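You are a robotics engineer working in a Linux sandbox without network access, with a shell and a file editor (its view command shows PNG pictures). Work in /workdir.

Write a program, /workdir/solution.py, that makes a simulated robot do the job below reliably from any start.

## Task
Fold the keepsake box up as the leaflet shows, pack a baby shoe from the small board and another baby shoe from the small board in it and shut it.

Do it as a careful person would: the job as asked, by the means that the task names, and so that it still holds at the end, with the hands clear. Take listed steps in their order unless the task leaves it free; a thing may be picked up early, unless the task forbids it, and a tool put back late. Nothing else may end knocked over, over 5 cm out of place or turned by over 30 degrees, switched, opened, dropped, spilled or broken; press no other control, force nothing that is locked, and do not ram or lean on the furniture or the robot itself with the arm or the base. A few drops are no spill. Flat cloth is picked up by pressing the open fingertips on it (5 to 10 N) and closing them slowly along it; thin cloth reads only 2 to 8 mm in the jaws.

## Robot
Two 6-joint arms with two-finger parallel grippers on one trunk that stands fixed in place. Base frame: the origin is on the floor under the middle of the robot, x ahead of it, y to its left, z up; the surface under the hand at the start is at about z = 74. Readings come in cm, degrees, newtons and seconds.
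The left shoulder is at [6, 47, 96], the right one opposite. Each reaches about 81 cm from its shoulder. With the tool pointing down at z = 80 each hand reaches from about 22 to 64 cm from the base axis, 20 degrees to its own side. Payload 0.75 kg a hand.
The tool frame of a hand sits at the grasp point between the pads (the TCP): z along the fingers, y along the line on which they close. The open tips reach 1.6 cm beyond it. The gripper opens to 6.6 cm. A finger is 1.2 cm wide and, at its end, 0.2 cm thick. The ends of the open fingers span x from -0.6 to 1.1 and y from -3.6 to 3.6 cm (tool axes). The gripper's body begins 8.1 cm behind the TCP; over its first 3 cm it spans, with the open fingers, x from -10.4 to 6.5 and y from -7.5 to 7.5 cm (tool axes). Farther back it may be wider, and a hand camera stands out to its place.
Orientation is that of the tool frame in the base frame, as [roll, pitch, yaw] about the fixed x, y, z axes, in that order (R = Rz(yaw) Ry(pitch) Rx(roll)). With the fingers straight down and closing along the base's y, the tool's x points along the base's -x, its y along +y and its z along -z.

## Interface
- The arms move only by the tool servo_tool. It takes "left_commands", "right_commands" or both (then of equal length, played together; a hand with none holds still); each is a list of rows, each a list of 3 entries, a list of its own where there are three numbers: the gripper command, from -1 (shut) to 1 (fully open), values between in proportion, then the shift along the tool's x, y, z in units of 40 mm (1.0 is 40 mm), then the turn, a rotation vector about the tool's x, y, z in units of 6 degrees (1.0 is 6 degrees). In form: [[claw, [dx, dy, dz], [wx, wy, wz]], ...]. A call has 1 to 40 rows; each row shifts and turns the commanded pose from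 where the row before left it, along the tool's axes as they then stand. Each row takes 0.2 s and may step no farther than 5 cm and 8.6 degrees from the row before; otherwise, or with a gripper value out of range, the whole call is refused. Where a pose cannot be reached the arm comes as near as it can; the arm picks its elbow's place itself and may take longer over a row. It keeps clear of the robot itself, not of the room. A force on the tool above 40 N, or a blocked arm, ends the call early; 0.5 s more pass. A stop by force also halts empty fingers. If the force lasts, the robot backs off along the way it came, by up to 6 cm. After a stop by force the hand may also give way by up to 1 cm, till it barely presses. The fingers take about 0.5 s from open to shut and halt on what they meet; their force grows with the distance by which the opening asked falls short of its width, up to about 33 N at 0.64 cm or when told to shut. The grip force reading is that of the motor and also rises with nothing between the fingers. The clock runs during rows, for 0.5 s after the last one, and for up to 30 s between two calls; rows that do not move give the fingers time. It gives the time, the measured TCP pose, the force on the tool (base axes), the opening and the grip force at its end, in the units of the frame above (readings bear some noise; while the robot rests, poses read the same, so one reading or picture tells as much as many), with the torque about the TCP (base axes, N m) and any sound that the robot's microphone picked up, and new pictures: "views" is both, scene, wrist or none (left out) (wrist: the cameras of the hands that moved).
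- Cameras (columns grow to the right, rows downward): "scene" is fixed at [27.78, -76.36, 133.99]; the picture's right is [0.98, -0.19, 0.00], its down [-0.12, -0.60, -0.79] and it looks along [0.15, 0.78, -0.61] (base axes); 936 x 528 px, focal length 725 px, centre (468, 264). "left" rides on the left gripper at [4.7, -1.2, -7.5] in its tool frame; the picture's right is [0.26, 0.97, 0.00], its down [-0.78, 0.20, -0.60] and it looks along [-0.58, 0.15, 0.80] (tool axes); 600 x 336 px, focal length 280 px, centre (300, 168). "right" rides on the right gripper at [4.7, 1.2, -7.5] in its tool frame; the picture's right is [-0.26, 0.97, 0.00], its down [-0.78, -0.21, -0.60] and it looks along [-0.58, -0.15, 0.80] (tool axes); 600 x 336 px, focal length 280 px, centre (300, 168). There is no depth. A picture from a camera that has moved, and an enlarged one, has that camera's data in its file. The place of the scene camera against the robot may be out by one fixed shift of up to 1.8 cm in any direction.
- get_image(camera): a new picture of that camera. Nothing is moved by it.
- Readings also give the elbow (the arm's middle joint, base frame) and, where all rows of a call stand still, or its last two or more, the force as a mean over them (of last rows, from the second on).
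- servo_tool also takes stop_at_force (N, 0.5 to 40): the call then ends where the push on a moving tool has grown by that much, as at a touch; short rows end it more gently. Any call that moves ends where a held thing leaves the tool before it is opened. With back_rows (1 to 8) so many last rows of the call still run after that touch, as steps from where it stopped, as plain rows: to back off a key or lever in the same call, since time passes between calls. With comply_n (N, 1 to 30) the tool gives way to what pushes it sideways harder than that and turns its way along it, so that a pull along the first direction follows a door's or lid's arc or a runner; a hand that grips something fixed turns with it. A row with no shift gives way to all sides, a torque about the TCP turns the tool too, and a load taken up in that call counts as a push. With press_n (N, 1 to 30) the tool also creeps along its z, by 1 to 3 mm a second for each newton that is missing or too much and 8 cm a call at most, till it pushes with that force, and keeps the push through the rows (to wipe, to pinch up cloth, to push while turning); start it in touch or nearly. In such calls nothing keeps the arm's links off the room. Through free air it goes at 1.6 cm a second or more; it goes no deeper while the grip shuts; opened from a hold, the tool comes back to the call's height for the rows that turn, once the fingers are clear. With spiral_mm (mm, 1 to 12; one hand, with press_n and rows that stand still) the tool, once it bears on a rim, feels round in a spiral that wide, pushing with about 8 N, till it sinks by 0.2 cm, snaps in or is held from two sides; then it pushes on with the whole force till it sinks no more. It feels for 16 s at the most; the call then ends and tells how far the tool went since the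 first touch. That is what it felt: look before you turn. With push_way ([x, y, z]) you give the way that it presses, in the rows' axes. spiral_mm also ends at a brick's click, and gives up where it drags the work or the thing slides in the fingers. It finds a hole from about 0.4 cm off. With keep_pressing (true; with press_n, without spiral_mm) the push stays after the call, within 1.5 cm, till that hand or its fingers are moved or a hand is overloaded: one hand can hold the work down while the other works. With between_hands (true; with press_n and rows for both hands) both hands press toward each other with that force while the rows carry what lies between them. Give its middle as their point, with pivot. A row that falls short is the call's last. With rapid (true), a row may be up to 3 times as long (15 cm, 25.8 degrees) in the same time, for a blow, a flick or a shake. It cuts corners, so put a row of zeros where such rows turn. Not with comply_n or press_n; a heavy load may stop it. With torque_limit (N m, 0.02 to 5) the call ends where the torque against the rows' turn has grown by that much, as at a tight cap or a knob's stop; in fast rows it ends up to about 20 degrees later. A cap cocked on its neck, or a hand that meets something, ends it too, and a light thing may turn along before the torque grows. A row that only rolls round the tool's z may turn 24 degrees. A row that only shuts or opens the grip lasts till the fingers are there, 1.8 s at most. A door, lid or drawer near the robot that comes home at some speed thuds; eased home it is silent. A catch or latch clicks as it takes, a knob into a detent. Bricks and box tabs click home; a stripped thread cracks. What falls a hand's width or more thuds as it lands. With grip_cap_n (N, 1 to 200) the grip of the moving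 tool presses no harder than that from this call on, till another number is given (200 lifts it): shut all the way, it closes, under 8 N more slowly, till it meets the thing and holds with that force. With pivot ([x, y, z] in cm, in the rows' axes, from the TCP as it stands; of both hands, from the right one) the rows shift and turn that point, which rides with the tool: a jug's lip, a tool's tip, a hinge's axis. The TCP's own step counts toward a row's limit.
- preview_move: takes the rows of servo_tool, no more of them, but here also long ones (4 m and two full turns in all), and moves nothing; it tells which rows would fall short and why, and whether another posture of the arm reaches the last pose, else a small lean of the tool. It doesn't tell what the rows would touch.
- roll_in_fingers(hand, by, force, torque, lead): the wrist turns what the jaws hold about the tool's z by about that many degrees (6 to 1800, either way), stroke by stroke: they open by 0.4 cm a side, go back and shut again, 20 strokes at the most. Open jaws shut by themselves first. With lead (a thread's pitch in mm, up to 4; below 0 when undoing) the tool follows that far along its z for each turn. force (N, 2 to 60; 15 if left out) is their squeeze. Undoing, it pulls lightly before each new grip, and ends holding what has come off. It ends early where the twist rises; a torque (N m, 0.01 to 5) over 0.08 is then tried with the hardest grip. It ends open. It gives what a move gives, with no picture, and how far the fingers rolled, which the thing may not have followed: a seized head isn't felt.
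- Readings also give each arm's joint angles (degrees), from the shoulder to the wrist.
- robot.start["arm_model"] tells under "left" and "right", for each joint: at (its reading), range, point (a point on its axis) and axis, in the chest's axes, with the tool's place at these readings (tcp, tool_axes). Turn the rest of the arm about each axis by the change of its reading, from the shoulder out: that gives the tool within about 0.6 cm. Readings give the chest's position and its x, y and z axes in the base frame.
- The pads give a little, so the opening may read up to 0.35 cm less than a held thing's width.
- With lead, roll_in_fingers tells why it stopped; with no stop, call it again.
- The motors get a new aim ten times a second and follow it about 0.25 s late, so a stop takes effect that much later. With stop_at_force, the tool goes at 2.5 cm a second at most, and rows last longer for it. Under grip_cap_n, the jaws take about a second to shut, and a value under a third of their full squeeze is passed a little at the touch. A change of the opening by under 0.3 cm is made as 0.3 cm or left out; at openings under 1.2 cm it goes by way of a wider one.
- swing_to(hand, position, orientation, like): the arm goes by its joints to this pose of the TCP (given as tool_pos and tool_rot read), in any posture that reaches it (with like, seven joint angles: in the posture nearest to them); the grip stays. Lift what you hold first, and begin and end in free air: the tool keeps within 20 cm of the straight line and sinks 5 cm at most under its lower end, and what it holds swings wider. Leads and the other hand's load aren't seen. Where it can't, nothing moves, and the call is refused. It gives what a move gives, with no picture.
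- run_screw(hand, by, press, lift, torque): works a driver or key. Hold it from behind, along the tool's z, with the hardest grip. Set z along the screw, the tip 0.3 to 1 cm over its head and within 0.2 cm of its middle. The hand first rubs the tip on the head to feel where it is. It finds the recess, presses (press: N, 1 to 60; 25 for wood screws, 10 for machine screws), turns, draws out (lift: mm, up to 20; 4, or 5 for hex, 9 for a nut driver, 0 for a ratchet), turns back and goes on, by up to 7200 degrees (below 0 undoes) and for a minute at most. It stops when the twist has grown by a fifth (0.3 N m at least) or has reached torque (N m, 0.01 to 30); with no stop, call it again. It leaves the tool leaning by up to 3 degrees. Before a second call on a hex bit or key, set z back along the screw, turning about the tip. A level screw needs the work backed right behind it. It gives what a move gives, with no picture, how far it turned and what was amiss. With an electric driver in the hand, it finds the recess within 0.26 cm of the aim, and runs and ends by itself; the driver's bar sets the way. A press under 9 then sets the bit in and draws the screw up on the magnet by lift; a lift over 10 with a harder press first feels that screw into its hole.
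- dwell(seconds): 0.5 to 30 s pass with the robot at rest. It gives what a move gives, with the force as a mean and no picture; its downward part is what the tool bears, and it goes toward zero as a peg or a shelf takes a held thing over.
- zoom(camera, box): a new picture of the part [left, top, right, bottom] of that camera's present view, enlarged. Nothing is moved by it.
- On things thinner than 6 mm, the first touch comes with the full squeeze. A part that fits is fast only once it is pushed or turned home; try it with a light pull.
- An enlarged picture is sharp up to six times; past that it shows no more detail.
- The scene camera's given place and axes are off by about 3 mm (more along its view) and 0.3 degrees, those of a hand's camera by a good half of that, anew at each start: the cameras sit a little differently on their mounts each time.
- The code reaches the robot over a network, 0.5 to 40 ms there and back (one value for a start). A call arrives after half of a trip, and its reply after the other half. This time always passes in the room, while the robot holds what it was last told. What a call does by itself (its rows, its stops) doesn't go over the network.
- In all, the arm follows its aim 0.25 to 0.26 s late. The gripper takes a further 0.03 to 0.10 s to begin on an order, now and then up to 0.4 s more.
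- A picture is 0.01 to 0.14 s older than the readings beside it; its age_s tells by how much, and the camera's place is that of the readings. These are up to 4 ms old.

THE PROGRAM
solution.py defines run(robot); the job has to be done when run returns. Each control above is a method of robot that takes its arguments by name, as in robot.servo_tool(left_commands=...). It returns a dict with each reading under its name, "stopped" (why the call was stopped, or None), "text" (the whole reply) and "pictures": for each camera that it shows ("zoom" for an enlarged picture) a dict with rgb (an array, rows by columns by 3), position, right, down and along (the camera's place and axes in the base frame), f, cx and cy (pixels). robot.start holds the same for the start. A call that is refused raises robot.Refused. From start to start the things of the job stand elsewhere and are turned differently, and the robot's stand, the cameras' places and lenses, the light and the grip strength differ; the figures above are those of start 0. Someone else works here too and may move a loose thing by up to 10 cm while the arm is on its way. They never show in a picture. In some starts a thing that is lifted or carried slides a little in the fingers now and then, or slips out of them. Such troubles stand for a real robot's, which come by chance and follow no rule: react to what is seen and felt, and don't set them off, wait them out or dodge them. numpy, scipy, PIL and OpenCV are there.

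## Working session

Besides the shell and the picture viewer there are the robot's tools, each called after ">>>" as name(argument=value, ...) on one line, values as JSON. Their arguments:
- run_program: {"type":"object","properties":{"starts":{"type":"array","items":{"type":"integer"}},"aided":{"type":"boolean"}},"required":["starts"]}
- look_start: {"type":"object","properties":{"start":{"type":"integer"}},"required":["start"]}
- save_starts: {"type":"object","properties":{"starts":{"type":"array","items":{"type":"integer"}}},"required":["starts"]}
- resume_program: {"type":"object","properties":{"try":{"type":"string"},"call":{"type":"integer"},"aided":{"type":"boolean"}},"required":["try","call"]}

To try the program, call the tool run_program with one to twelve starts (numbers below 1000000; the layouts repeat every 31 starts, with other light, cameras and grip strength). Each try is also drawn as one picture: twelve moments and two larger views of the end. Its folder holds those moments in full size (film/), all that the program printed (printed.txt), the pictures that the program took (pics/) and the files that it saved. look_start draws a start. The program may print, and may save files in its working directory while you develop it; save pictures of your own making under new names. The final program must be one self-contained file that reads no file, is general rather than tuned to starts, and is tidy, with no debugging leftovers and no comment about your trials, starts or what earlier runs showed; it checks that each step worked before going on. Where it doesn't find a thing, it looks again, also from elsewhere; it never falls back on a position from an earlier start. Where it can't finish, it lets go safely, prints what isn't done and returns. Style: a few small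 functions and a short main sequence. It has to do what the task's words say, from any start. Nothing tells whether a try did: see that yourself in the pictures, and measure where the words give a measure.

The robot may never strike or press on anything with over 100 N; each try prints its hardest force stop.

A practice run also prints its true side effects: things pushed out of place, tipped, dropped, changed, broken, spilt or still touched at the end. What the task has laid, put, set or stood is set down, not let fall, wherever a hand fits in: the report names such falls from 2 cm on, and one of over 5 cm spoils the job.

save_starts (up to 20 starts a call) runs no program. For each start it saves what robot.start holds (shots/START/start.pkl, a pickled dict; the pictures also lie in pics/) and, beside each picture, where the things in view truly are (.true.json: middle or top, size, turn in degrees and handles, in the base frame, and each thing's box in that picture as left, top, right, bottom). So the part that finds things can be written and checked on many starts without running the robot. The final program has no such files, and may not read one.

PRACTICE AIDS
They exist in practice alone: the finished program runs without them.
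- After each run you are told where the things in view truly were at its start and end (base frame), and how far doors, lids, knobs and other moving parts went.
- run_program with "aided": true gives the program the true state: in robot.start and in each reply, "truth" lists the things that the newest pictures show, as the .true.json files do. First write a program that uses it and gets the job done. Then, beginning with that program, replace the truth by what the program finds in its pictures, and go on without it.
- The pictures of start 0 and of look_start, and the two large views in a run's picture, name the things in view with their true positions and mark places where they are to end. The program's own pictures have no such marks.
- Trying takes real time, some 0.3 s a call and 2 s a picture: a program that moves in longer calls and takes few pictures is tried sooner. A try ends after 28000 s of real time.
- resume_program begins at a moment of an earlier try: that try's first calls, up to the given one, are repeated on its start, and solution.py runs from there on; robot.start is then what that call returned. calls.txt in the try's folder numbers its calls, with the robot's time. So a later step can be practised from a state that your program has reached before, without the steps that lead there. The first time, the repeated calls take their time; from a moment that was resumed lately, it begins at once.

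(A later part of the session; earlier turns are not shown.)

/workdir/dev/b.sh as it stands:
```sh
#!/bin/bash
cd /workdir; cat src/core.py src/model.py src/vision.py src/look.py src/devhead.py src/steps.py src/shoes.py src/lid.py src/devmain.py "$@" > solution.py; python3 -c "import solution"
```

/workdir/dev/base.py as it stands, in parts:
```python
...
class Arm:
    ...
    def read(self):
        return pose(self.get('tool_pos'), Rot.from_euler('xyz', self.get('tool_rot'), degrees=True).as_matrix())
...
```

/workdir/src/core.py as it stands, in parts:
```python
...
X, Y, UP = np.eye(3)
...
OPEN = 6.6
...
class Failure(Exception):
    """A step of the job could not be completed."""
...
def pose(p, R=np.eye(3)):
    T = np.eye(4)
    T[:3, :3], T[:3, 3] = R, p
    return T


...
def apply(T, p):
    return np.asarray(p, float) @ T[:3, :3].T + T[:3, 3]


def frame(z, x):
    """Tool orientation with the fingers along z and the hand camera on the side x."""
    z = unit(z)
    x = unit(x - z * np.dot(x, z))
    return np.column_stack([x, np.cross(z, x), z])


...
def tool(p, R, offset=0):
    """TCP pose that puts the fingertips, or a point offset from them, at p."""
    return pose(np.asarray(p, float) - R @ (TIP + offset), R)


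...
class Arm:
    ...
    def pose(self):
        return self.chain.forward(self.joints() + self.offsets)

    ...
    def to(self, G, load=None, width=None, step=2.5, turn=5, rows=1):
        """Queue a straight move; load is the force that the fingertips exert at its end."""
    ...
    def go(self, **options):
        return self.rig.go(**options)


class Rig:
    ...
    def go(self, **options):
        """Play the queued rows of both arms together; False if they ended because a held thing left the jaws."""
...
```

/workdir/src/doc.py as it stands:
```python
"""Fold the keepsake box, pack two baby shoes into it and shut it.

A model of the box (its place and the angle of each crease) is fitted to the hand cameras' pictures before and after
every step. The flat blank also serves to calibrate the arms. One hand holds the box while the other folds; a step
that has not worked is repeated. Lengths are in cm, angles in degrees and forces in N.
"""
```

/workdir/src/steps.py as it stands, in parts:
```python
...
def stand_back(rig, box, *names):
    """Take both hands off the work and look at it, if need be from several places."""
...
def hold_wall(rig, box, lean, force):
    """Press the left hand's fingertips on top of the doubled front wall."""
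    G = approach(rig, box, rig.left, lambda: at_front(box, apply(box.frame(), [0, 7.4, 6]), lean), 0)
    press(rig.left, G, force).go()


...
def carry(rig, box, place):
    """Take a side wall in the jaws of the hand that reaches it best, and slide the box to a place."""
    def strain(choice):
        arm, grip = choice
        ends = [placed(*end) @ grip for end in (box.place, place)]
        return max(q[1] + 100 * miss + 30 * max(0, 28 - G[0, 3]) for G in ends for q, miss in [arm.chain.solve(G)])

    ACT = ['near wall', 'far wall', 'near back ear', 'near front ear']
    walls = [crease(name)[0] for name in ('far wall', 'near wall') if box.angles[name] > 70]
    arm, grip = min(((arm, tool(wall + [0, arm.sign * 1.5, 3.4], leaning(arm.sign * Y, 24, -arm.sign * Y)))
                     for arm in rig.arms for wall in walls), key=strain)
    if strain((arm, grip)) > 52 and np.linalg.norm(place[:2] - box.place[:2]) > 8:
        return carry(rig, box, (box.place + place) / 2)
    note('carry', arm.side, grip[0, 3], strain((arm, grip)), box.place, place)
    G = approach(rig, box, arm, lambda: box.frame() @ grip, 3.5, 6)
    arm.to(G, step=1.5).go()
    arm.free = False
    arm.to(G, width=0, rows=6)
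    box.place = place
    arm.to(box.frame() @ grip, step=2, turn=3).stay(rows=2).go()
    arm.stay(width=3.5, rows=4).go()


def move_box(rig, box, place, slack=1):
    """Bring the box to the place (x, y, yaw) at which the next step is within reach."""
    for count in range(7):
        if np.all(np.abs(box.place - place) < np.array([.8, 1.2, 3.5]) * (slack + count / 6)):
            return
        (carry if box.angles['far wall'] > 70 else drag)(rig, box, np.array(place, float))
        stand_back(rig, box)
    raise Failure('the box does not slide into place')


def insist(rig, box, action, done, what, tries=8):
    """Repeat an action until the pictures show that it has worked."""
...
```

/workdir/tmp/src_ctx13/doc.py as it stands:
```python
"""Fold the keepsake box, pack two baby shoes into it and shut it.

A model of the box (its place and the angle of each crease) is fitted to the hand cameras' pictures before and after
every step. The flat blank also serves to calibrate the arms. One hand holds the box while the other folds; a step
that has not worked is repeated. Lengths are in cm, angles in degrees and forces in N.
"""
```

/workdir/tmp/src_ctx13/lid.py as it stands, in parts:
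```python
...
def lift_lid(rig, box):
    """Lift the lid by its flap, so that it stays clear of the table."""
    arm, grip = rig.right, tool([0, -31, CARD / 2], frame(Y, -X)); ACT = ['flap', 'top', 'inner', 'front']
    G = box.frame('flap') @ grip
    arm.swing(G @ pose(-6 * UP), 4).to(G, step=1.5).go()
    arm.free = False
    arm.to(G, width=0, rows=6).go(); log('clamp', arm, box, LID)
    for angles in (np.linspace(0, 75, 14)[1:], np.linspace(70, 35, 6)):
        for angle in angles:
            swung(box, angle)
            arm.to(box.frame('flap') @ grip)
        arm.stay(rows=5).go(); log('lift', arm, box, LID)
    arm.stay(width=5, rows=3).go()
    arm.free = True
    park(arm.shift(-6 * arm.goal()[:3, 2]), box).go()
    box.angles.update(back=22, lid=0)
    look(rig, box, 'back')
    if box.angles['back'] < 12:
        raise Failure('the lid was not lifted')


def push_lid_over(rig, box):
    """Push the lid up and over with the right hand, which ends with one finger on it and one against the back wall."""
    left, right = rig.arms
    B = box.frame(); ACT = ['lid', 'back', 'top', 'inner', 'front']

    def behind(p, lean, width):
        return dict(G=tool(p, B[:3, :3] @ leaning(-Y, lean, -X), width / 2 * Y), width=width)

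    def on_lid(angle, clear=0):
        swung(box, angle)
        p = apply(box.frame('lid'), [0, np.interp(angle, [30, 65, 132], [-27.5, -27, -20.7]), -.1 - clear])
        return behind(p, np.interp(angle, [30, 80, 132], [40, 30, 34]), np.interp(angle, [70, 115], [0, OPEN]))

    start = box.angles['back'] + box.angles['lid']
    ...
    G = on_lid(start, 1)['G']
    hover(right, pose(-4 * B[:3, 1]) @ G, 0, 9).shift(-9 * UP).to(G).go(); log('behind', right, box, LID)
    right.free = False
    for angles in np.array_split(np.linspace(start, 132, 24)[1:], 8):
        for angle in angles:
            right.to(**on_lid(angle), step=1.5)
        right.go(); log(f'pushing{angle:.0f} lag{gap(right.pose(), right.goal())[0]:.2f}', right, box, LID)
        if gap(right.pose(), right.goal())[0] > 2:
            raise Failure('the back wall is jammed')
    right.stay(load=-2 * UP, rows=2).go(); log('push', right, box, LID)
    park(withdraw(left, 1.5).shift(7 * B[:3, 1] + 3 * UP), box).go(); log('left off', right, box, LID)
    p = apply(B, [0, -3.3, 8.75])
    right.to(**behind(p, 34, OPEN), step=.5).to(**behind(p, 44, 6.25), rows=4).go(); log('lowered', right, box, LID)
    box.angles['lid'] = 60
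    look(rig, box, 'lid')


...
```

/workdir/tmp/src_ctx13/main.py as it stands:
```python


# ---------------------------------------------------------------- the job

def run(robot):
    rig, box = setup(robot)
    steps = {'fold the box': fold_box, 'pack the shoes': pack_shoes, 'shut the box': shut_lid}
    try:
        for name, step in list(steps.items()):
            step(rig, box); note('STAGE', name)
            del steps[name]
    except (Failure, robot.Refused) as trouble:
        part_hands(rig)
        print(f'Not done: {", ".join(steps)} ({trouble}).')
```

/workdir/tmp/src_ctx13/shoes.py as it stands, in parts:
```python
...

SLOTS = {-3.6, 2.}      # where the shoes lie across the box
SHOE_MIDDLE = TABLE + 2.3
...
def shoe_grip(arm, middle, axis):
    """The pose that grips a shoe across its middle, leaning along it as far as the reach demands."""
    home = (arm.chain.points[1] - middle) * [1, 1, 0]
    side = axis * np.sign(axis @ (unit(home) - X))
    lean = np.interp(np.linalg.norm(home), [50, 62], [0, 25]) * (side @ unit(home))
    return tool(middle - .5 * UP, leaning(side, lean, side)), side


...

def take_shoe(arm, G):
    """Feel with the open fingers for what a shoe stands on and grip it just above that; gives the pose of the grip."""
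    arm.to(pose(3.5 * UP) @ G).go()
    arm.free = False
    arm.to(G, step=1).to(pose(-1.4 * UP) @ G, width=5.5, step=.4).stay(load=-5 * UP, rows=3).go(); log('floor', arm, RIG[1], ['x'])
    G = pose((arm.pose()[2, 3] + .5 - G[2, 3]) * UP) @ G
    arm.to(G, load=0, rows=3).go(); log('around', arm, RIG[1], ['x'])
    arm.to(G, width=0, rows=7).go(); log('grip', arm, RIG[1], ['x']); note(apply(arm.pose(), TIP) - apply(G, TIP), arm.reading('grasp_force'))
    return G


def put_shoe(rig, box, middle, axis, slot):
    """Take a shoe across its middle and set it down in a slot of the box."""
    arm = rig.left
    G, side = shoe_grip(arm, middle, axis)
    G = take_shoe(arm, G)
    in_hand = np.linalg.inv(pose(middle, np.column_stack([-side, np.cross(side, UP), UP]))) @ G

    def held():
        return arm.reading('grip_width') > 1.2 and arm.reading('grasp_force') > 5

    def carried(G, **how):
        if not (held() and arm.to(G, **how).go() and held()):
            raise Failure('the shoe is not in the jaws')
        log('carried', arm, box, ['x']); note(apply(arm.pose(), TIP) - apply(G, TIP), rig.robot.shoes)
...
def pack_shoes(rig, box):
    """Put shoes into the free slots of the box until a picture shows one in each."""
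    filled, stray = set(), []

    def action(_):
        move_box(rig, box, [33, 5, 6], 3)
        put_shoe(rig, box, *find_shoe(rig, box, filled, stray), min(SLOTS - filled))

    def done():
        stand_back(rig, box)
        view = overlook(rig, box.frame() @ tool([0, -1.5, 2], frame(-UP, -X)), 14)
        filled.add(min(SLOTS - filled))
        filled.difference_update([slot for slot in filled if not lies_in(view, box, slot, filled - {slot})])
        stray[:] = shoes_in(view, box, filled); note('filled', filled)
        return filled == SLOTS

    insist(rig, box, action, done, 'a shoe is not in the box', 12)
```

View /workdir/tmp/a.png

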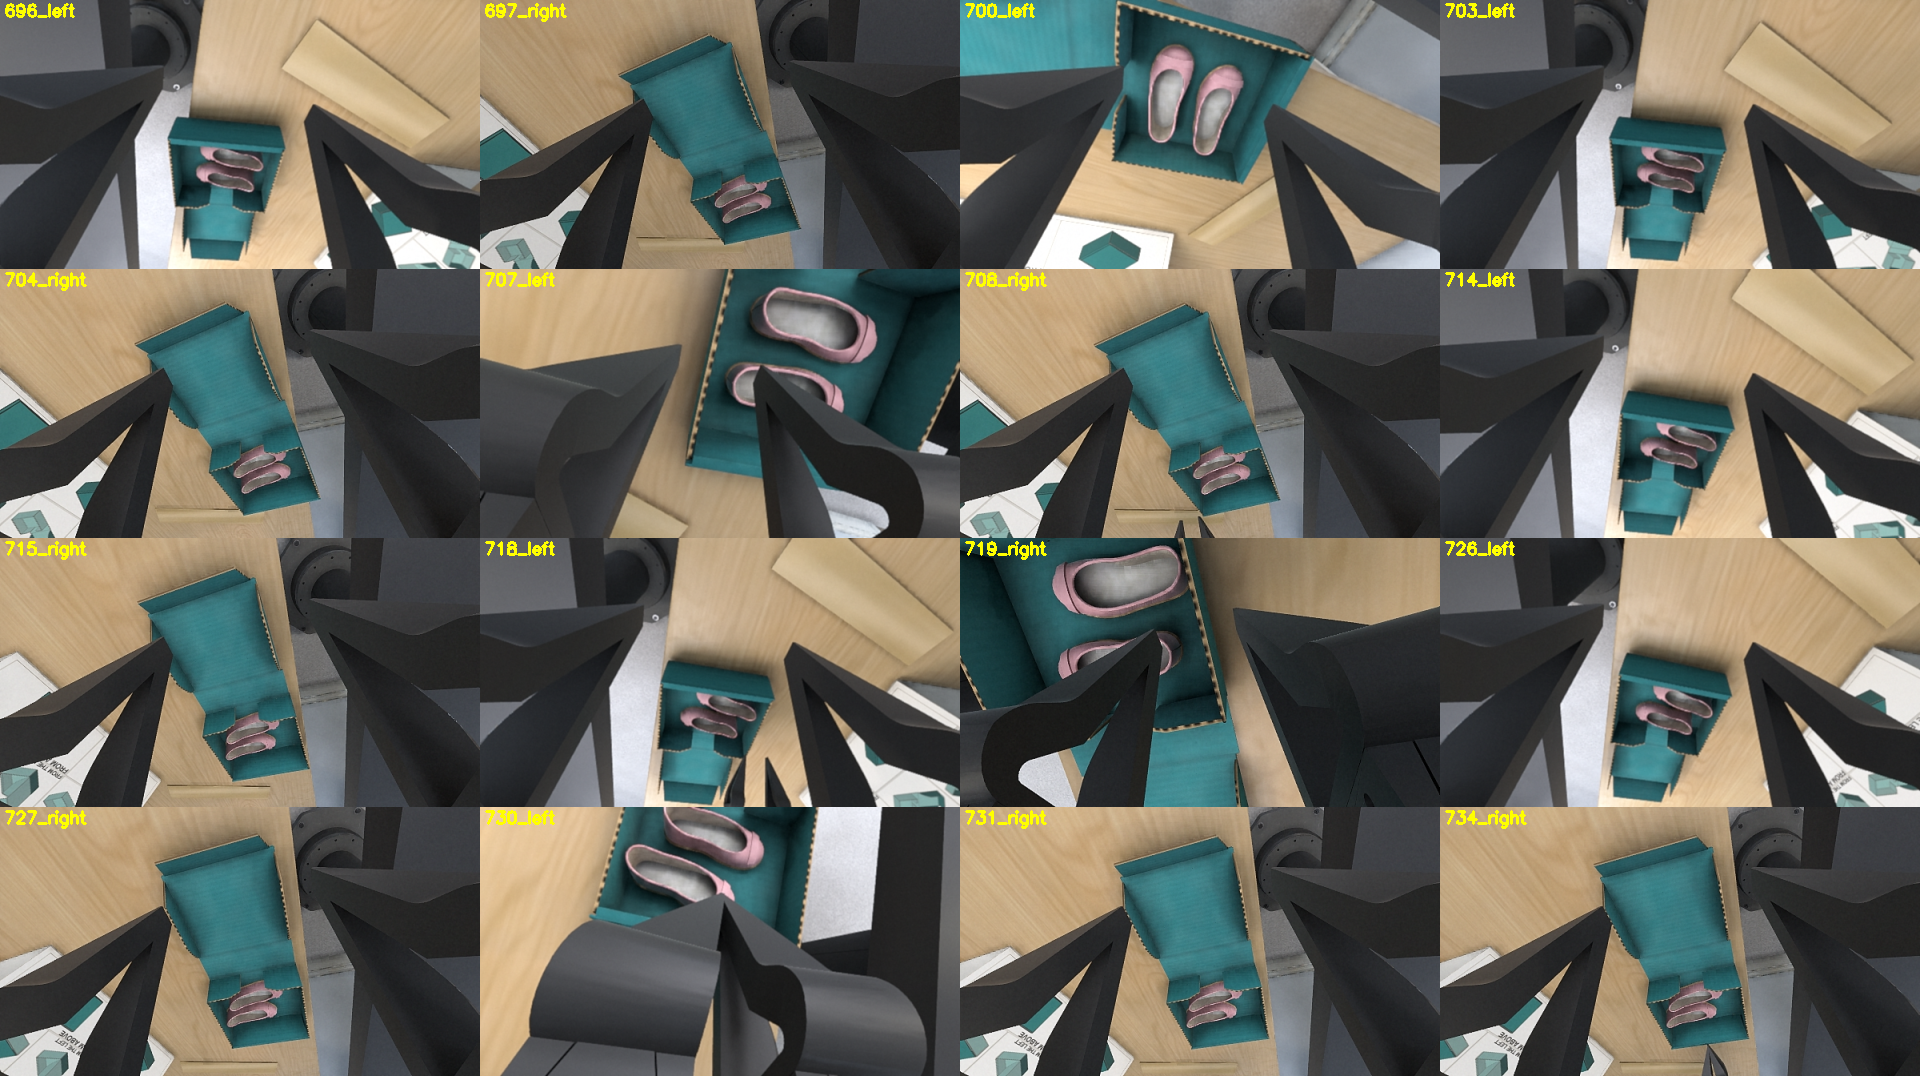

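```bash
cd /workdir; cp -r src tmp/src_103; python3 - <<'E'
def sub(f,a,b):
    s=open(f).read(); assert s.count(a)==1,(f,a,s.count(a)); open(f,'w').write(s.replace(a,b))
L='src/lid.py'
sub(L,'''def push_lid_over(rig, box):
    """Push the lid up and over with the right hand, which ends with one finger on it and one against the back wall."""
''','''def push_lid_over(rig, box, lower):
    """Push the lid up and over with the right hand, which ends with one finger on it and one against the back wall.

    The finger moves down toward the lid's crease early, so that the back wall is up before the wings reach the ears.
    """
''')
sub(L,'''        p = apply(box.frame('lid'), [0, np.interp(angle, [30, 65, 132], [-27.5, -27, -20.7]), -.1 - clear])
        return behind(p, np.interp(angle, [30, 80, 132], [40, 30, 34]), np.interp(angle, [70, 115], [0, OPEN]))
''','''        spot = np.interp(angle, [30, 65, 88, 118, 132], [-27.5, -27, lower - 20.7, lower - 20.7, -20.7])
        p = apply(box.frame('lid'), [0, spot, -.1 - clear])
        return behind(p, np.interp(angle, [30, 65, 88, 132], [40, 33, 37, 34]), np.interp(angle, [70, 115], [0, OPEN]))
''')
sub(L,'''            raise Failure('the back wall is jammed')
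''','''            right.to(G, width=0).go()       # the lid springs back while the box is still held
            raise Failure('the back wall is jammed')
''')
sub(L,'''        if box.angles['back'] < 12:
            move_box(rig, box, [35, -5, 0])
        hold_wall(rig, box, 45, 8)
''','''        move_box(rig, box, [35, -5, 0], 1 if box.angles['back'] < 12 else 4)
        hold_wall(rig, box, 45, 8)
''')
sub(L,"        push_lid_over(rig, box)\n","        push_lid_over(rig, box, 2 * min(count, 2))\n")
S='src/shoes.py'
sub(S,'''def take_shoe(arm, G):
    """Feel with the open fingers for what a shoe stands on and grip it just above that; gives the pose of the grip."""
    arm.to(pose(3.5 * UP) @ G).go()
    arm.free = False
    arm.to(G, step=1).to(pose(-1.4 * UP) @ G, width=5.5, step=.4)''','''def off_walls(box, middle, axis, margin):
    """The place for a grip on a shoe, shifted so that no open finger comes down on a wall of the box."""
    B = box.frame()
    p = apply(np.linalg.inv(B), middle)[:2]
    way, reach = np.abs(p).argmax(), 3.6 * np.abs(np.cross(axis, UP) @ B[:3, :2]) + margin
    if abs(p[way]) < 8:
        return middle + B[:3, :2] @ (np.clip(p, reach - 7.3, 7.3 - reach) - p)
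    return middle + B[:3, way] * np.sign(p[way]) * max(0, 8.3 + reach[way] - abs(p[way]))


def take_shoe(arm, G, aside):
    """Feel with the open fingers for what a shoe stands on and grip it just above that; gives the pose of the grip."""
    arm.to(pose(3.2 * UP + aside) @ G).go()
    arm.free = False
    arm.to(pose(3.2 * UP) @ G, step=.5)
    for height in (1.5, 0):
        arm.to(pose(height * UP) @ G, step=.7).go()
        if arm.pose()[2, 3] > G[2, 3] + height + 1.2:
            raise Failure('a finger has come down on something')
    arm.to(pose(-1.4 * UP) @ G, width=5.5, step=.4)''')
sub(S,'''    G, side = shoe_grip(arm, middle, axis)
    G = take_shoe(arm, G)
''','''    entry, middle = (off_walls(box, middle, axis, margin) for margin in (1, 0))
    G, side = shoe_grip(arm, middle, axis)
    G = take_shoe(arm, G, entry - middle)
''') if 0 else sub(S,'''    G, side = shoe_grip(arm, middle, axis)
    G = take_shoe(arm, G)
''','''    entry, middle = off_walls(box, middle, axis, 1), off_walls(box, middle, axis, 0)
    G, side = shoe_grip(arm, middle, axis)
    G = take_shoe(arm, G, entry - middle)
''')
sub(S,'''    filled, stray = set(), []

    def action(_):
        move_box(rig, box, [33, 5, 6], 3)
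        put_shoe''','''    filled, stray = set(), []

    def action(_):
        put_shoe''')
sub(S,'''        stand_back(rig, box)
        view = overlook''','''        stand_back(rig, box)
        move_box(rig, box, PACKING_PLACE, 4)
        view = overlook''')
sub(S,'''    insist(rig, box, action, done, 'a shoe is not in the box', 12)''','''    insist(rig, box, action, done, 'a shoe is not in the box', 12)''')
sub(S,'''    def action(_):
        put_shoe''','''    def action(_):
        move_box(rig, box, PACKING_PLACE, 3)
        put_shoe''')
sub(S,"SLOTS = {","PACKING_PLACE = [33, 5, 6]\nSLOTS = {")
T='src/steps.py'
sub(T,"tool(wall + [0, arm.sign * 1.5, 3.4], leaning","tool(wall + [0, -.8, 3.4], leaning")
sub(T,'''    """Take a side wall in the jaws of the hand that reaches it best, and slide the box to a place."""''','''    """Take a side wall, between the places of the shoes, with the hand that reaches it best, and slide the box."""''')
E
cat dev/b.sh; cat dev/fake.py | head -20
bash dev/b.sh src/main.py; (time python3 dev/smoke.py 0) 2>&1 | tail -20; grep -E "^carry|pushing|SHORT" tmp/smoke/out.txt | cut -c1-160
```

```text
#!/bin/bash
cd /workdir; cat src/core.py src/model.py src/vision.py src/look.py src/devhead.py src/steps.py src/shoes.py src/lid.py src/devmain.py "$@" > solution.py; python3 -c "import solution"
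import sys,pickle,numpy as np,importlib,io,contextlib
sys.path.insert(0,'/workdir'); sys.path.insert(0,'/workdir/dev')
import solution as S
S.FAKE=1; S.ACTIVE=[]
from scipy.spatial import cKDTree
import itertools
def hullpts(a,b,n=6):
    out=[]
    for s in np.linspace(0,1,n):
        x0,x1,y0,y1,z=np.array(a)*(1-s)+np.array(b)*s
        for x in np.linspace(x0,x1,max(2,int(abs(x1-x0)/1.)+1)):
            for y in np.linspace(y0,y1,max(2,int(abs(y1-y0)/1.)+1)): out.append((x,y,z))
    return np.array(out)
def hand(w,side):
    s=1 if side=='right' else -1; P={}
    for f in (1,-1):
        P[f'finger{f}']=np.vstack([hullpts((-.2,.8,f*w/2,f*(w/2+.25),1.6),(-2.4,2.8,f*(w/2+.5),f*(w/2+2.9),-4.1),8),hullpts((-2.4,2.8,f*(w/2+.5),f*(w/2+2.9),-4.1),(-2.4,2.8,f*(w/2+.5),f*(w/2+2.9),-8.1),4)])
    P['rail']=hullpts((-2.6,2.6,-7.5,7.5,-8.1),(-2.6,2.6,-7.5,7.5,-10.6),3)
    P['body']=hullpts((-3,3,-3,3,-10.6),(-3,3,-3,3,-23),10)
    P['cam']=hullpts((3.4,6.5,s*1.2-1.3,s*1.2+1.3,-7.2),(3.4,6.5,s*1.2-1.3,s*1.2+1.3,-10.2),3)
calls 507 time 1177.2999999999965
#143 STAGE sides
#237 STAGE ears
#367 STAGE front
#576 STAGE edges
#580 STAGE fold the box
#639 STAGE pack the shoes
#722 STAGE shut the box

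real	1m11.607s
user	1m9.576s
sys	0m0.185s
#682 pushing36 lag0.00 [  0.  -24.5  10.2] F[0. 0. 0.] w0.3  None
#683 pushing51 lag0.00 [  0.  -21.3  13.8] F[0. 0. 0.] w0.3  None
#684 pushing65 lag0.00 [  0.  -17.5  16.4] F[0. 0. 0.] w0.3  None
#685 pushing79 lag0.00 [  0. -13.  14.] F[0. 0. 0.] w1.3773913043478268  None
#686 pushing94 lag0.00 [  0.  -10.3  11.6] F[0. 0. 0.] w3.4817391304347822  None
#687 pushing108 lag0.00 [ 0.  -8.5 10.8] F[0. 0. 0.] w5.586086956521738  None
#688 pushing122 lag0.00 [ 0.  -7.3  9.9] F[0. 0. 0.] w6.6  None
#689 pushing132 lag0.00 [ 0.  -6.4  9.2] F[0. 0. 0.] w6.6  None
```

```bash
cd /workdir; cat runs/09[018]*/log.txt | grep "^carry" | awk '{s=$4; k=$2" "$3" "$(NF-2)" "$(NF-1)" "$NF; n[k]++; t[k]+=s; if (s>m[k]) m[k]=s} END{for(k in n) printf "%s n=%d mean=%.1f max=%.1f\n",k,n[k],t[k]/n[k],m[k]}' | sort | head -50
```

```text
(no output)
```

```bash
cd /workdir; grep -E "carry" tmp/smoke/out.txt | cut -c1-160; cat tmp/smoke/warn.txt | cut -c1-170 | tail -25; echo; cat runs/09[018]*/log.txt | grep " carry " | awk '{s=$5; k=$3" "$4" "$(NF-2)" "$(NF-1)" "$NF; n[k]++; t[k]+=s; if (s>m[k]) m[k]=s} END{for(k in n) printf "%s n=%d mean=%.1f max=%.1f\n",k,n[k],t[k]/n[k],m[k]}' | sort | head -50; sed -n 20,60p dev/fake.py | cut -c1-220
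```

```text
#75 carry right 8.15 41.62 [35.2 -9.   0. ] [ 40.5  -8.2 -12. ]
#143 carry right -8.15 29.69 [ 40.3  -8.2 -12. ] [38.  -4.5  0. ]
#190 carry right 8.15 46.52 [38.  -4.5  0. ] [ 34.2 -16.6   0. ]
#237 carry right 8.15 38.58 [ 34.2 -16.6   0. ] [35.  -8.5  0. ]
#367 carry right 8.15 45.71 [35.  -8.5  0. ] [34.  -0.8  0. ]
#378 carry left 8.15 49.94 [34.  -0.8  0. ] [33.  7.  0.]
#446 carry left 8.15 39.48 [33.2  7.   0. ] [32.5  5.4 21. ]
#515 carry left 8.15 36.28 [32.3  5.3 21. ] [32.   6.5  8. ]
#643 carry left 8.15 45.83 [32.   6.3  8. ] [33.5  0.7  4. ]
#654 carry right 8.15 48.6 [33.5  0.7  4. ] [35. -5.  0.]
!! 426 take_shoe:1304<put_shoe:1323<pack_shoes:1379 left finger1 in shoe zone y=27.0 z=78.8
!! 427 take_shoe:1308<put_shoe:1323<pack_shoes:1379 left finger1 in shoe zone y=28.3 z=76.7
!! 428 take_shoe:1308<put_shoe:1323<pack_shoes:1379 left finger1 in shoe zone y=29.3 z=75.2
!! 429 take_shoe:1311<put_shoe:1323<pack_shoes:1379 left finger1 in shoe zone y=28.8 z=74.3
!! 430 take_shoe:1313<put_shoe:1323<pack_shoes:1379 left finger1 in shoe zone y=28.8 z=74.8
!! 431 take_shoe:1314<put_shoe:1323<pack_shoes:1379 left finger1 in shoe zone y=27.7 z=75.4
!! 432 carried:1330<put_shoe:1338<pack_shoes:1379 left finger1 in shoe zone y=24.6 z=76.7
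!! 437 put_shoe:1351<pack_shoes:1379 left finger-1 0.4 from far back ear; left finger-1 0.1 from near back ear
!! 438 put_shoe:1352<pack_shoes:1379 left finger-1 0.4 from far back ear; left finger-1 0.1 from near back ear
!! 443 take_shoe:1304<put_shoe:1323<pack_shoes:1379 left finger1 in shoe zone y=31.4 z=78.6
!! 444 take_shoe:1308<put_shoe:1323<pack_shoes:1379 left finger1 in shoe zone y=32.6 z=76.5
!! 445 take_shoe:1308<put_shoe:1323<pack_shoes:1379 left finger1 in shoe zone y=33.6 z=75.0
!! 446 take_shoe:1311<put_shoe:1323<pack_shoes:1379 left finger1 in shoe zone y=33.2 z=74.2
!! 447 take_shoe:1313<put_shoe:1323<pack_shoes:1379 left finger1 in shoe zone y=33.3 z=74.9
!! 448 take_shoe:1314<put_shoe:1323<pack_shoes:1379 left finger1 in shoe zone y=32.3 z=75.6
!! 449 carried:1330<put_shoe:1338<pack_shoes:1379 left finger1 in shoe zone y=29.2 z=76.9
!! 454 put_shoe:1351<pack_shoes:1379 left finger1 0.3 from front; left finger1 0.0 from top; left finger1 0.0 from inner; left finger1 0.4 from near front ear
!! 455 put_shoe:1352<pack_shoes:1379 left finger1 0.3 from front; left finger1 0.0 from top; left finger1 0.0 from inner; left finger1 0.4 from near front ear
!! 461 carry:850<carry:843<move_box:859<bring_over:1498<shut_lid:1523 left finger-1 0.0 from front; left finger-1 0.1 from top; left finger1 0.0 from inner; left finger1 
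!! 470 hold_wall:806<bring_over:1499<shut_lid:1523 left finger1 0.0 from top; left finger1 0.1 from inner; left finger1 0.2 from front
!! 477 push_lid_over:1431<bring_over:1503<shut_lid:1523 right finger1 0.0 from flap
!! 478 push_lid_over:1436<bring_over:1503<shut_lid:1523 right finger1 0.0 from flap
!! 479 push_lid_over:1436<bring_over:1503<shut_lid:1523 right finger1 0.0 from flap
!! 480 push_lid_over:1436<bring_over:1503<shut_lid:1523 right finger1 0.0 from flap
!! 481 push_lid_over:1436<bring_over:1503<shut_lid:1523 right finger1 0.0 from flap

left -8.15 [37.1 4.5 -3.7] n=1 mean=34.4 max=34.4
left 8.15 5.4 21. ] n=3 mean=37.6 max=38.4
left 8.15 6.5 8. ] n=3 mean=42.3 max=50.6
left 8.15 [33. 5. 6.] n=2 mean=46.7 max=48.2
left 8.15 [33. 7. 0.] n=3 mean=47.9 max=49.0
left 8.15 [33.5 0.8 3.7] n=1 mean=42.7 max=42.7
left 8.15 [33.7 0.8 5.5] n=1 mean=42.3 max=42.3
left 8.15 [35.3 0. 34.2] n=1 mean=38.4 max=38.4
left 8.15 [35.9 -4. 13.5] n=1 mean=47.9 max=47.9
left 8.15 [36.8 0.1 5.1] n=1 mean=47.2 max=47.2
left 8.15 [38.2 -1. 19.9] n=1 mean=44.5 max=44.5
left 8.15 [39.7 3.2 -0.4] n=1 mean=50.0 max=50.0
right -8.15 -11.3 3. ] n=1 mean=27.5 max=27.5
right -8.15 -4.5 0. ] n=3 mean=29.0 max=29.0
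right -8.15 40.2 -9.2 -13.4] n=1 mean=30.6 max=30.6
right -8.15 [40.1 1.9 8.3] n=1 mean=37.7 max=37.7
right -8.15 [40.4 -4.2 4.4] n=1 mean=33.2 max=33.2
right -8.15 [41.2 2.2 -7.5] n=1 mean=50.2 max=50.2
right 8.15 -16.6 0. ] n=5 mean=42.6 max=46.3
right 8.15 -4.5 0. ] n=1 mean=45.7 max=45.7
right 8.15 -6.3 1. ] n=1 mean=39.7 max=39.7
right 8.15 -8.2 -12. ] n=4 mean=40.8 max=40.9
right 8.15 -8.5 0. ] n=4 mean=38.0 max=38.0
right 8.15 33.6 -10.3 7.9] n=1 mean=39.8 max=39.8
right 8.15 36.1 -18.2 -12.3] n=1 mean=30.8 max=30.8
right 8.15 38. -14.3 -12.5] n=1 mean=32.9 max=32.9
right 8.15 38.4 -13.1 2.5] n=1 mean=39.3 max=39.3
right 8.15 [34.2 -1. -0.3] n=1 mean=44.7 max=44.7
right 8.15 [35. -5. 0.] n=3 mean=46.9 max=51.9
right 8.15 [36.7 -2.2 -3.7] n=1 mean=54.5 max=54.5
    P['cam']=hullpts((3.4,6.5,s*1.2-1.3,s*1.2+1.3,-7.2),(3.4,6.5,s*1.2-1.3,s*1.2+1.3,-10.2),3)
    P['mount']=hullpts((-10.8,-2,-2.5,2.5,-8.3),(-10.8,-2,-2.5,2.5,-14),5)
    return np.vstack(list(P.values())),np.concatenate([[k]*len(v) for k,v in P.items()])
SG=np.array(list(itertools.product((1,-1),repeat=6))).T
def phantom(ch,q):
    T,J=ch.jacobian(q); J=J.copy(); J[:3]/=100
    return np.linalg.norm((np.linalg.inv(J.T)[:3]*(S.LAG+[0,.008*q[1],0,0,0,0])/S.GIVE)@SG,axis=0).max()
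class Fake:
    fake=1
    class Refused(Exception): pass
    def __init__(s,n,state=None):
        s.start=pickle.load(open(f'/workdir/shots/{n}/start.pkl','rb')); s.ch={a:S.Chain(s.start,a) for a in('left','right')}
        s.q={a:np.array(s.start[a+'_joint angles'])[S.JOINTS] for a in s.ch}; s.w={a:6.6 for a in s.ch}; s.T={a:s.ch[a].forward(s.q[a]) for a in s.ch}; s.n=0; s.t=0; s.trace=[]
        s.start=dict(s.start,**s.reply())
    def reply(s):
        r={'stopped':None,'text':''}
        for a in s.ch:
            q=s.q[a]
            if S.RIG and s.n:
                ar=getattr(S.RIG[0],a); q=q-(ar.bend+(S.LAG+[0,.008*q[1],0,0,0,0])*ar.way)
            r[a+'_tool_pos']=s.ch[a].forward(q)[:3,3]; r[a+'_joint angles']=np.insert(q,2,0); r[a+'_grip_width']=max(s.w[a],.3); r[a+'_ft_force']=np.zeros(3); r[a+'_grasp_force']=20
        return r
    def dwell(s,seconds): s.t+=seconds; return s.reply()
    def servo_tool(s,left_commands=None,right_commands=None,**o):
        f=sys._getframe(); S.ACTIVE[:]=[]
        while f:
            if f.f_code.co_name in('raise_panel','turn_ear'): S.ACTIVE+=[f.f_locals['name']]+['front','top']*(f.f_locals['name']=='inner')
            if f.f_code.co_name=='roll_over': S.ACTIVE+=['front','top','inner','near front ear']
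            S.ACTIVE+=list(f.f_locals.get('ACT',[])); f=f.f_back
        s.n+=1; C={'left':left_commands,'right':right_commands}; W={}
        def warn(k,v,txt):
            if k not in W or v<W[k][0]: W[k]=(v,txt)
        n=len(left_commands or right_commands); s.t+=.2*n+.5
        for i in range(n):
            pts={}
            for a in s.ch:
                if C[a]:
                    c,d,r=C[a][i]; assert np.linalg.norm(d)*4<5 and np.linalg.norm(r)*6<8.6,(s.n,d,r)
                    s.T[a]=s.T[a]@S.pose(np.array(d)*4,S.rot(np.array(r)*6)); s.w[a]=(c+1)*3.3
                    s.q[a],m=s.ch[a].inverse(s.T[a],s.q[a]); q=s.q[a]
                    if m>.1: warn(a+'miss',-m,f'{a} miss {m:.1f}')
```

```bash
cd /workdir; python3 dev/final.py; diff tmp/final_103.py solution.py; cp solution.py tmp/final_104.py; md5sum solution.py; python3 -m pyflakes solution.py 2>&1 | head; python3 -c "import solution"
```

```text
undefined set() unused {None, '_', '__init__'} 1486 lines
792c792
<     """Take a side wall in the jaws of the hand that reaches it best, and slide the box to a place."""
---
>     """Take a side wall, between the places of the shoes, with the hand that reaches it best, and slide the box."""
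799c799
<     arm, grip = min(((arm, tool(wall + [0, arm.sign * 1.5, 3.4], leaning(arm.sign * Y, 24, -arm.sign * Y)))
---
>     arm, grip = min(((arm, tool(wall + [0, -.8, 3.4], leaning(arm.sign * Y, 24, -arm.sign * Y)))
1172a1173
> PACKING_PLACE = [33, 5, 6]
1239c1240,1250
< def take_shoe(arm, G):
---
> def off_walls(box, middle, axis, margin):
>     """The place for a grip on a shoe, shifted so that no open finger comes down on a wall of the box."""
>     B = box.frame()
>     p = apply(np.linalg.inv(B), middle)[:2]
>     way, reach = np.abs(p).argmax(), 3.6 * np.abs(np.cross(axis, UP) @ B[:3, :2]) + margin
>     if abs(p[way]) < 8:
>         return middle + B[:3, :2] @ (np.clip(p, reach - 7.3, 7.3 - reach) - p)
>     return middle + B[:3, way] * np.sign(p[way]) * max(0, 8.3 + reach[way] - abs(p[way]))
> 
> 
> def take_shoe(arm, G, aside):
1241c1252
<     arm.to(pose(3.5 * UP) @ G).go()
---
>     arm.to(pose(3.2 * UP + aside) @ G).go()
1243c1254,1259
<     arm.to(G, step=1).to(pose(-1.4 * UP) @ G, width=5.5, step=.4).stay(load=-5 * UP, rows=3).go()
---
>     arm.to(pose(3.2 * UP) @ G, step=.5)
>     for height in (1.5, 0):
>         arm.to(pose(height * UP) @ G, step=.7).go()
>         if arm.pose()[2, 3] > G[2, 3] + height + 1.2:
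>             raise Failure('a finger has come down on something')
>     arm.to(pose(-1.4 * UP) @ G, width=5.5, step=.4).stay(load=-5 * UP, rows=3).go()
1252a1269
>     entry, middle = off_walls(box, middle, axis, 1), off_walls(box, middle, axis, 0)
1254c1271
<     G = take_shoe(arm, G)
---
>     G = take_shoe(arm, G, entry - middle)
1297c1314
<         move_box(rig, box, [33, 5, 6], 3)
---
>         move_box(rig, box, PACKING_PLACE, 3)
1301a1319
>         move_box(rig, box, PACKING_PLACE, 4)
1340,1341c1358,1362
< def push_lid_over(rig, box):
<     """Push the lid up and over with the right hand, which ends with one finger on it and one against the back wall."""
---
> def push_lid_over(rig, box, lower):
>     """Push the lid up and over with the right hand, which ends with one finger on it and one against the back wall.
> 
>     The finger moves down toward the lid's crease early, so that the back wall is up before the wings reach the ears.
>     """
1350,1351c1371,1373
<         p = apply(box.frame('lid'), [0, np.interp(angle, [30, 65, 132], [-27.5, -27, -20.7]), -.1 - clear])
<         return behind(p, np.interp(angle, [30, 80, 132], [40, 30, 34]), np.interp(angle, [70, 115], [0, OPEN]))
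---
>         spot = np.interp(angle, [30, 65, 88, 118, 132], [-27.5, -27, lower - 20.7, lower - 20.7, -20.7])
>         p = apply(box.frame('lid'), [0, spot, -.1 - clear])
>         return behind(p, np.interp(angle, [30, 65, 88, 132], [40, 33, 37, 34]), np.interp(angle, [70, 115], [0, OPEN]))
1362a1385
>             right.to(G, width=0).go()       # the lid springs back while the box is still held
1419,1420c1442
<         if box.angles['back'] < 12:
<             move_box(rig, box, [35, -5, 0])
---
>         move_box(rig, box, [35, -5, 0], 1 if box.angles['back'] < 12 else 4)
1425c1447
<         push_lid_over(rig, box)
---
>         push_lid_over(rig, box, 2 * min(count, 2))
46462fe633fa3d289346497cf9b5dd11  solution.py
python3.13: No module named pyflakes
```

>>> run_program(starts=[138,140,147,148,149,150,151,152,153,154,155,156])

```text
start 138: the program ran to its end; ended at 1542 s after 914 calls; force stops 0; side effects: none; picture: runs/104_start138/film.png
truly, at the start (base frame, cm): keepsake box middle [38.4, -8.5, 74.1], turned 166.0 degrees; baby shoe middle [47.4, 23.2, 76.2], turned -83.0 degrees; keepsake box inside top [38.3, -8.7, 74.3], turned 166.0 degrees; baby shoe middle [33.5, 22.1, 76.2], turned -88.0 degrees; keepsake box right side middle [27.8, -5.8, 74.1], turned to -0.0 degrees (shut 90.0, open 0.0); keepsake box back wall middle [35.6, -19.1, 74.1], turned to -0.0 degrees (shut 90.0, open 0.0); keepsake box right back ear middle [25.1, -16.2, 74.1], turned to 0.0 degrees (shut 90.0, open 0.0); keepsake box front wall middle [41.1, 2.1, 74.1], turned to -0.0 degrees (shut 90.0, open 0.0); keepsake box left side middle [48.9, -11.2, 74.1], turned to -0.0 degrees (shut 90.0, open 0.0); keepsake box right front ear middle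 [30.5, 4.6, 74.1], turned to -0.0 degrees (shut 90.0, open 0.0); keepsake box left back ear middle [46.2, -21.6, 74.1], turned to 0.0 degrees (shut 90.0, open 0.0); keepsake box wall top middle [41.9, 5.1, 74.1], turned to -0.0 degrees (shut 90.0, open 0.0); keepsake box lid middle [33.1, -29.2, 74.1], turned to 0.0 degrees (shut 90.0, open 0.0); keepsake box right lid wing middle [23.5, -27.0, 74.1], turned to 0.0 degrees (shut 90.0, open 0.0); keepsake box left front ear middle [51.6, -0.8, 74.1], turned to -0.0 degrees (shut 90.0, open 0.0); keepsake box inner wall middle [42.6, 8.0, 74.1], turned to 0.0 degrees (shut 90.0, open 0.0)
truly, at the end (base frame, cm): keepsake box wall top middle [35.2, 3.1, 79.7], turned to 81.6 degrees (shut 90.0, open 0.0); small board middle [40.7, 22.1, 74.2], turned -86.0 degrees; keepsake box front wall middle [35.2, 3.5, 76.9], turned to 89.6 degrees (shut 90.0, open 0.0); keepsake box inner wall middle [35.2, 2.8, 77.0], turned to 97.7 degrees (shut 90.0, open 0.0); keepsake box lid middle [35.0, -5.4, 79.4], turned to 94.1 degrees (shut 90.0, open 0.0); keepsake box right side middle [26.9, -4.6, 76.9], turned to 89.6 degrees (shut 90.0, open 0.0); keepsake box right lid wing middle [27.4, -5.0, 77.3], turned to 91.0 degrees (shut 90.0, open 0.0); keepsake box back wall middle [34.9, -13.0, 76.9], turned to 87.8 degrees (shut 90.0, open 0.0); keepsake box left side middle [43.2, -4.9, 76.9], turned to 90.0 degrees (shut 90.0, open 0.0)
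truly, parts that move: keepsake box right side turns from 90 (shut) to 0 (open) degrees: -0 at the start, -0 to 152.3 on the way, 89.6 at the end; keepsake box back wall turns from 90 (shut) to 0 (open) degrees: -0 at the start, -0.6 to 90.5 on the way, 87.8 at the end; keepsake box right back ear turns from 90 (shut) to 0 (open) degrees: 0 at the start, -49.5 to 153.8 on the way, 89.5 at the end; keepsake box front wall turns from 90 (shut) to 0 (open) degrees: -0 at the start, -2.7 to 90.5 on the way, 89.6 at the end; keepsake box left side turns from 90 (shut) to 0 (open) degrees: -0 at the start, -0 to 155.1 on the way, 90 at the end; keepsake box right front ear turns from 90 (shut) to 0 (open) degrees: -0 at the start, -49.6 to 153.6 on the way, 89.6 at the end; keepsake box left back ear turns from 90 (shut) to 0 (open) degrees: 0 at the start, -58.6 to 152.1 on the way, 89.5 at the end; keepsake box wall top turns from 90 (shut) to 0 (open) degrees: -0 at the start, -0.1 to 98.2 on the way, 81.6 at the end

start 140: the program ran to its end; ended at 1315 s after 747 calls; force stops 0; side effects: none; picture: runs/104_start140/film.png
truly, at the start (base frame, cm): keepsake box middle [36.5, -4.9, 74.1], turned -172.0 degrees; baby shoe middle [45.7, 25.9, 76.2], turned 92.0 degrees; keepsake box inside top [36.5, -5.1, 74.3], turned -172.0 degrees; baby shoe middle [31.7, 24.9, 76.2], turned 97.0 degrees; keepsake box front wall middle [35.0, 5.9, 74.1], turned to -0.0 degrees (shut 90.0, open 0.0); keepsake box wall top middle [34.5, 8.9, 74.1], turned to -0.0 degrees (shut 90.0, open 0.0); keepsake box right side middle [25.7, -6.5, 74.1], turned to -0.0 degrees (shut 90.0, open 0.0); keepsake box right front ear middle [24.2, 4.2, 74.1],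 turned to -0.0 degrees (shut 90.0, open 0.0); keepsake box left side middle [47.3, -3.4, 74.1], turned to -0.0 degrees (shut 90.0, open 0.0); keepsake box inner wall middle [34.1, 12.0, 74.1], turned to -0.0 degrees (shut 90.0, open 0.0); keepsake box left front ear middle [45.8, 7.2, 74.1], turned to -0.0 degrees (shut 90.0, open 0.0); keepsake box back wall middle [38.0, -15.8, 74.1], turned to -0.0 degrees (shut 90.0, open 0.0); keepsake box right back ear middle [27.2, -17.1, 74.1], turned to 0.0 degrees (shut 90.0, open 0.0); keepsake box left back ear middle [48.8, -14.1, 74.1], turned to 0.0 degrees (shut 90.0, open 0.0); small board middle [38.7, 25.4, 74.2], turned 94.0 degrees; keepsake box leaflet middle [65.4, -7.6, 87.3], turned -100.0 degrees
truly, at the end (base frame, cm): keepsake box wall top middle [35.2, 3.4, 79.7], turned to 81.0 degrees (shut 90.0, open 0.0); small board middle [38.8, 25.1, 74.2], turned 95.0 degrees; keepsake box front wall middle [35.2, 3.7, 76.9], turned to 89.6 degrees (shut 90.0, open 0.0); keepsake box inner wall middle [35.2, 3.0, 77.0], turned to 98.2 degrees (shut 90.0, open 0.0); keepsake box lid middle [35.0, -5.2, 79.3], turned to 94.4 degrees (shut 90.0, open 0.0); keepsake box right side middle [26.9, -4.3, 76.9], turned to 89.6 degrees (shut 90.0, open 0.0); keepsake box right lid wing middle [27.4, -4.8, 77.2], turned to 91.2 degrees (shut 90.0, open 0.0); keepsake box back wall middle [34.9, -12.7, 76.9], turned to 87.9 degrees (shut 90.0, open 0.0); keepsake box left side middle [43.2, -4.6, 76.9], turned to 90.3 degrees (shut 90.0, open 0.0)
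truly, parts that move: keepsake box front wall turns from 90 (shut) to 0 (open) degrees: -0 at the start, -2.7 to 90.5 on the way, 89.6 at the end; keepsake box wall top turns from 90 (shut) to 0 (open) degrees: -0 at the start, -0 to 98.2 on the way, 81 at the end; keepsake box right side turns from 90 (shut) to 0 (open) degrees: -0 at the start, -0 to 151.8 on the way, 89.6 at the end; keepsake box right front ear turns from 90 (shut) to 0 (open) degrees: -0 at the start, -49.2 to 153.2 on the way, 89.6 at the end; keepsake box left side turns from 90 (shut) to 0 (open) degrees: -0 at the start, -0 to 156.7 on the way, 90.3 at the end; keepsake box inner wall turns from 90 (shut) to 0 (open) degrees: -0 at the start, -0 to 109.5 on the way, 98.2 at the end; keepsake box left front ear turns from 90 (shut) to 0 (open) degrees: -0 at the start, -65.7 to 152.2 on the way, 89.6 at the end; keepsake box back wall turns from 90 (shut) to 0 (open) degrees: -0 at the start, -0.5 to 90.5 on the way, 87.9 at the end

start 147: the program ran to its end; ended at 1303 s after 746 calls; force stops 0; side effects: none; picture: runs/104_start147/film.png
truly, at the start (base frame, cm): keepsake box middle [41.4, -10.0, 74.1], turned -162.0 degrees; baby shoe middle [35.7, 25.1, 76.2], turned 121.0 degrees; keepsake box inside top [41.4, -10.2, 74.3], turned -162.0 degrees; baby shoe middle [48.0, 31.7, 76.2], turned 116.0 degrees; small board middle [41.9, 28.3, 74.2], turned 118.0 degrees; keepsake box right front ear middle [27.7, -3.1, 74.1], turned to -0.0 degrees (shut 90.0, open 0.0); keepsake box inner wall middle [36.1, 6.2, 74.1], turned to -0.0 degrees (shut 90.0, open 0.0); keepsake box right side middle [31.0, -13.4, 74.1], turned to -0.0 degrees (shut 90.0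, open 0.0); keepsake box front wall middle [38.0, 0.4, 74.1], turned to -0.0 degrees (shut 90.0, open 0.0); keepsake box wall top middle [37.1, 3.3, 74.1], turned to -0.0 degrees (shut 90.0, open 0.0); keepsake box left front ear middle [48.4, 3.5, 74.1], turned to -0.0 degrees (shut 90.0, open 0.0); keepsake box right back ear middle [34.3, -23.6, 74.1], turned to 0.0 degrees (shut 90.0, open 0.0); keepsake box back wall middle [44.7, -20.4, 74.1], turned to -0.0 degrees (shut 90.0, open 0.0); keepsake box left side middle [51.8, -6.7, 74.1], turned to -0.0 degrees (shut 90.0, open 0.0); keepsake box right lid wing middle [38.6, -33.7, 74.1], turned to 0.0 degrees (shut 90.0, open 0.0); keepsake box left back ear middle [55.0, -16.9, 74.1], turned to 0.0 degrees (shut 90.0, open 0.0)
truly, at the end (base frame, cm): keepsake box wall top middle [35.0, 3.6, 79.7], turned to 82.6 degrees (shut 90.0, open 0.0); keepsake box front wall middle [35.0, 3.9, 76.9], turned to 89.5 degrees (shut 90.0, open 0.0); keepsake box inner wall middle [35.0, 3.2, 77.0], turned to 96.6 degrees (shut 90.0, open 0.0); small board middle [42.0, 28.3, 74.2], turned 118.0 degrees; keepsake box lid middle [34.9, -4.9, 79.3], turned to 94.6 degrees (shut 90.0, open 0.0); keepsake box right side middle [26.7, -4.1, 76.9], turned to 90.0 degrees (shut 90.0, open 0.0); keepsake box right lid wing middle [27.2, -4.5, 77.2], turned to 90.8 degrees (shut 90.0, open 0.0); keepsake box back wall middle [34.7, -12.5, 76.9], turned to 87.9 degrees (shut 90.0, open 0.0); keepsake box left side middle [43.0, -4.4, 76.9], turned to 89.9 degrees (shut 90.0, open 0.0); red network plug middle [41.3, -64.6, 75.8], turned 0.0 degrees
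truly, parts that move: keepsake box right front ear turns from 90 (shut) to 0 (open) degrees: -0 at the start, -57.4 to 154.2 on the way, 89.6 at the end; keepsake box inner wall turns from 90 (shut) to 0 (open) degrees: -0 at the start, -0 to 109.5 on the way, 96.6 at the end; keepsake box right side turns from 90 (shut) to 0 (open) degrees: -0 at the start, -0 to 154.7 on the way, 90 at the end; keepsake box front wall turns from 90 (shut) to 0 (open) degrees: -0 at the start, -3 to 90.5 on the way, 89.5 at the end; keepsake box wall top turns from 90 (shut) to 0 (open) degrees: -0 at the start, -0 to 98.3 on the way, 82.6 at the end; keepsake box left front ear turns from 90 (shut) to 0 (open) degrees: -0 at the start, -58 to 151.9 on the way, 89.6 at the end; keepsake box right back ear turns from 90 (shut) to 0 (open) degrees: 0 at the start, -57.3 to 153.7 on the way, 89.5 at the end; keepsake box back wall turns from 90 (shut) to 0 (open) degrees: -0 at the start, -0.6 to 90.5 on the way, 87.9 at the end

start 148: the program ran to its end; ended at 1312 s after 733 calls; force stops 0; side effects: none; picture: runs/104_start148/film.png
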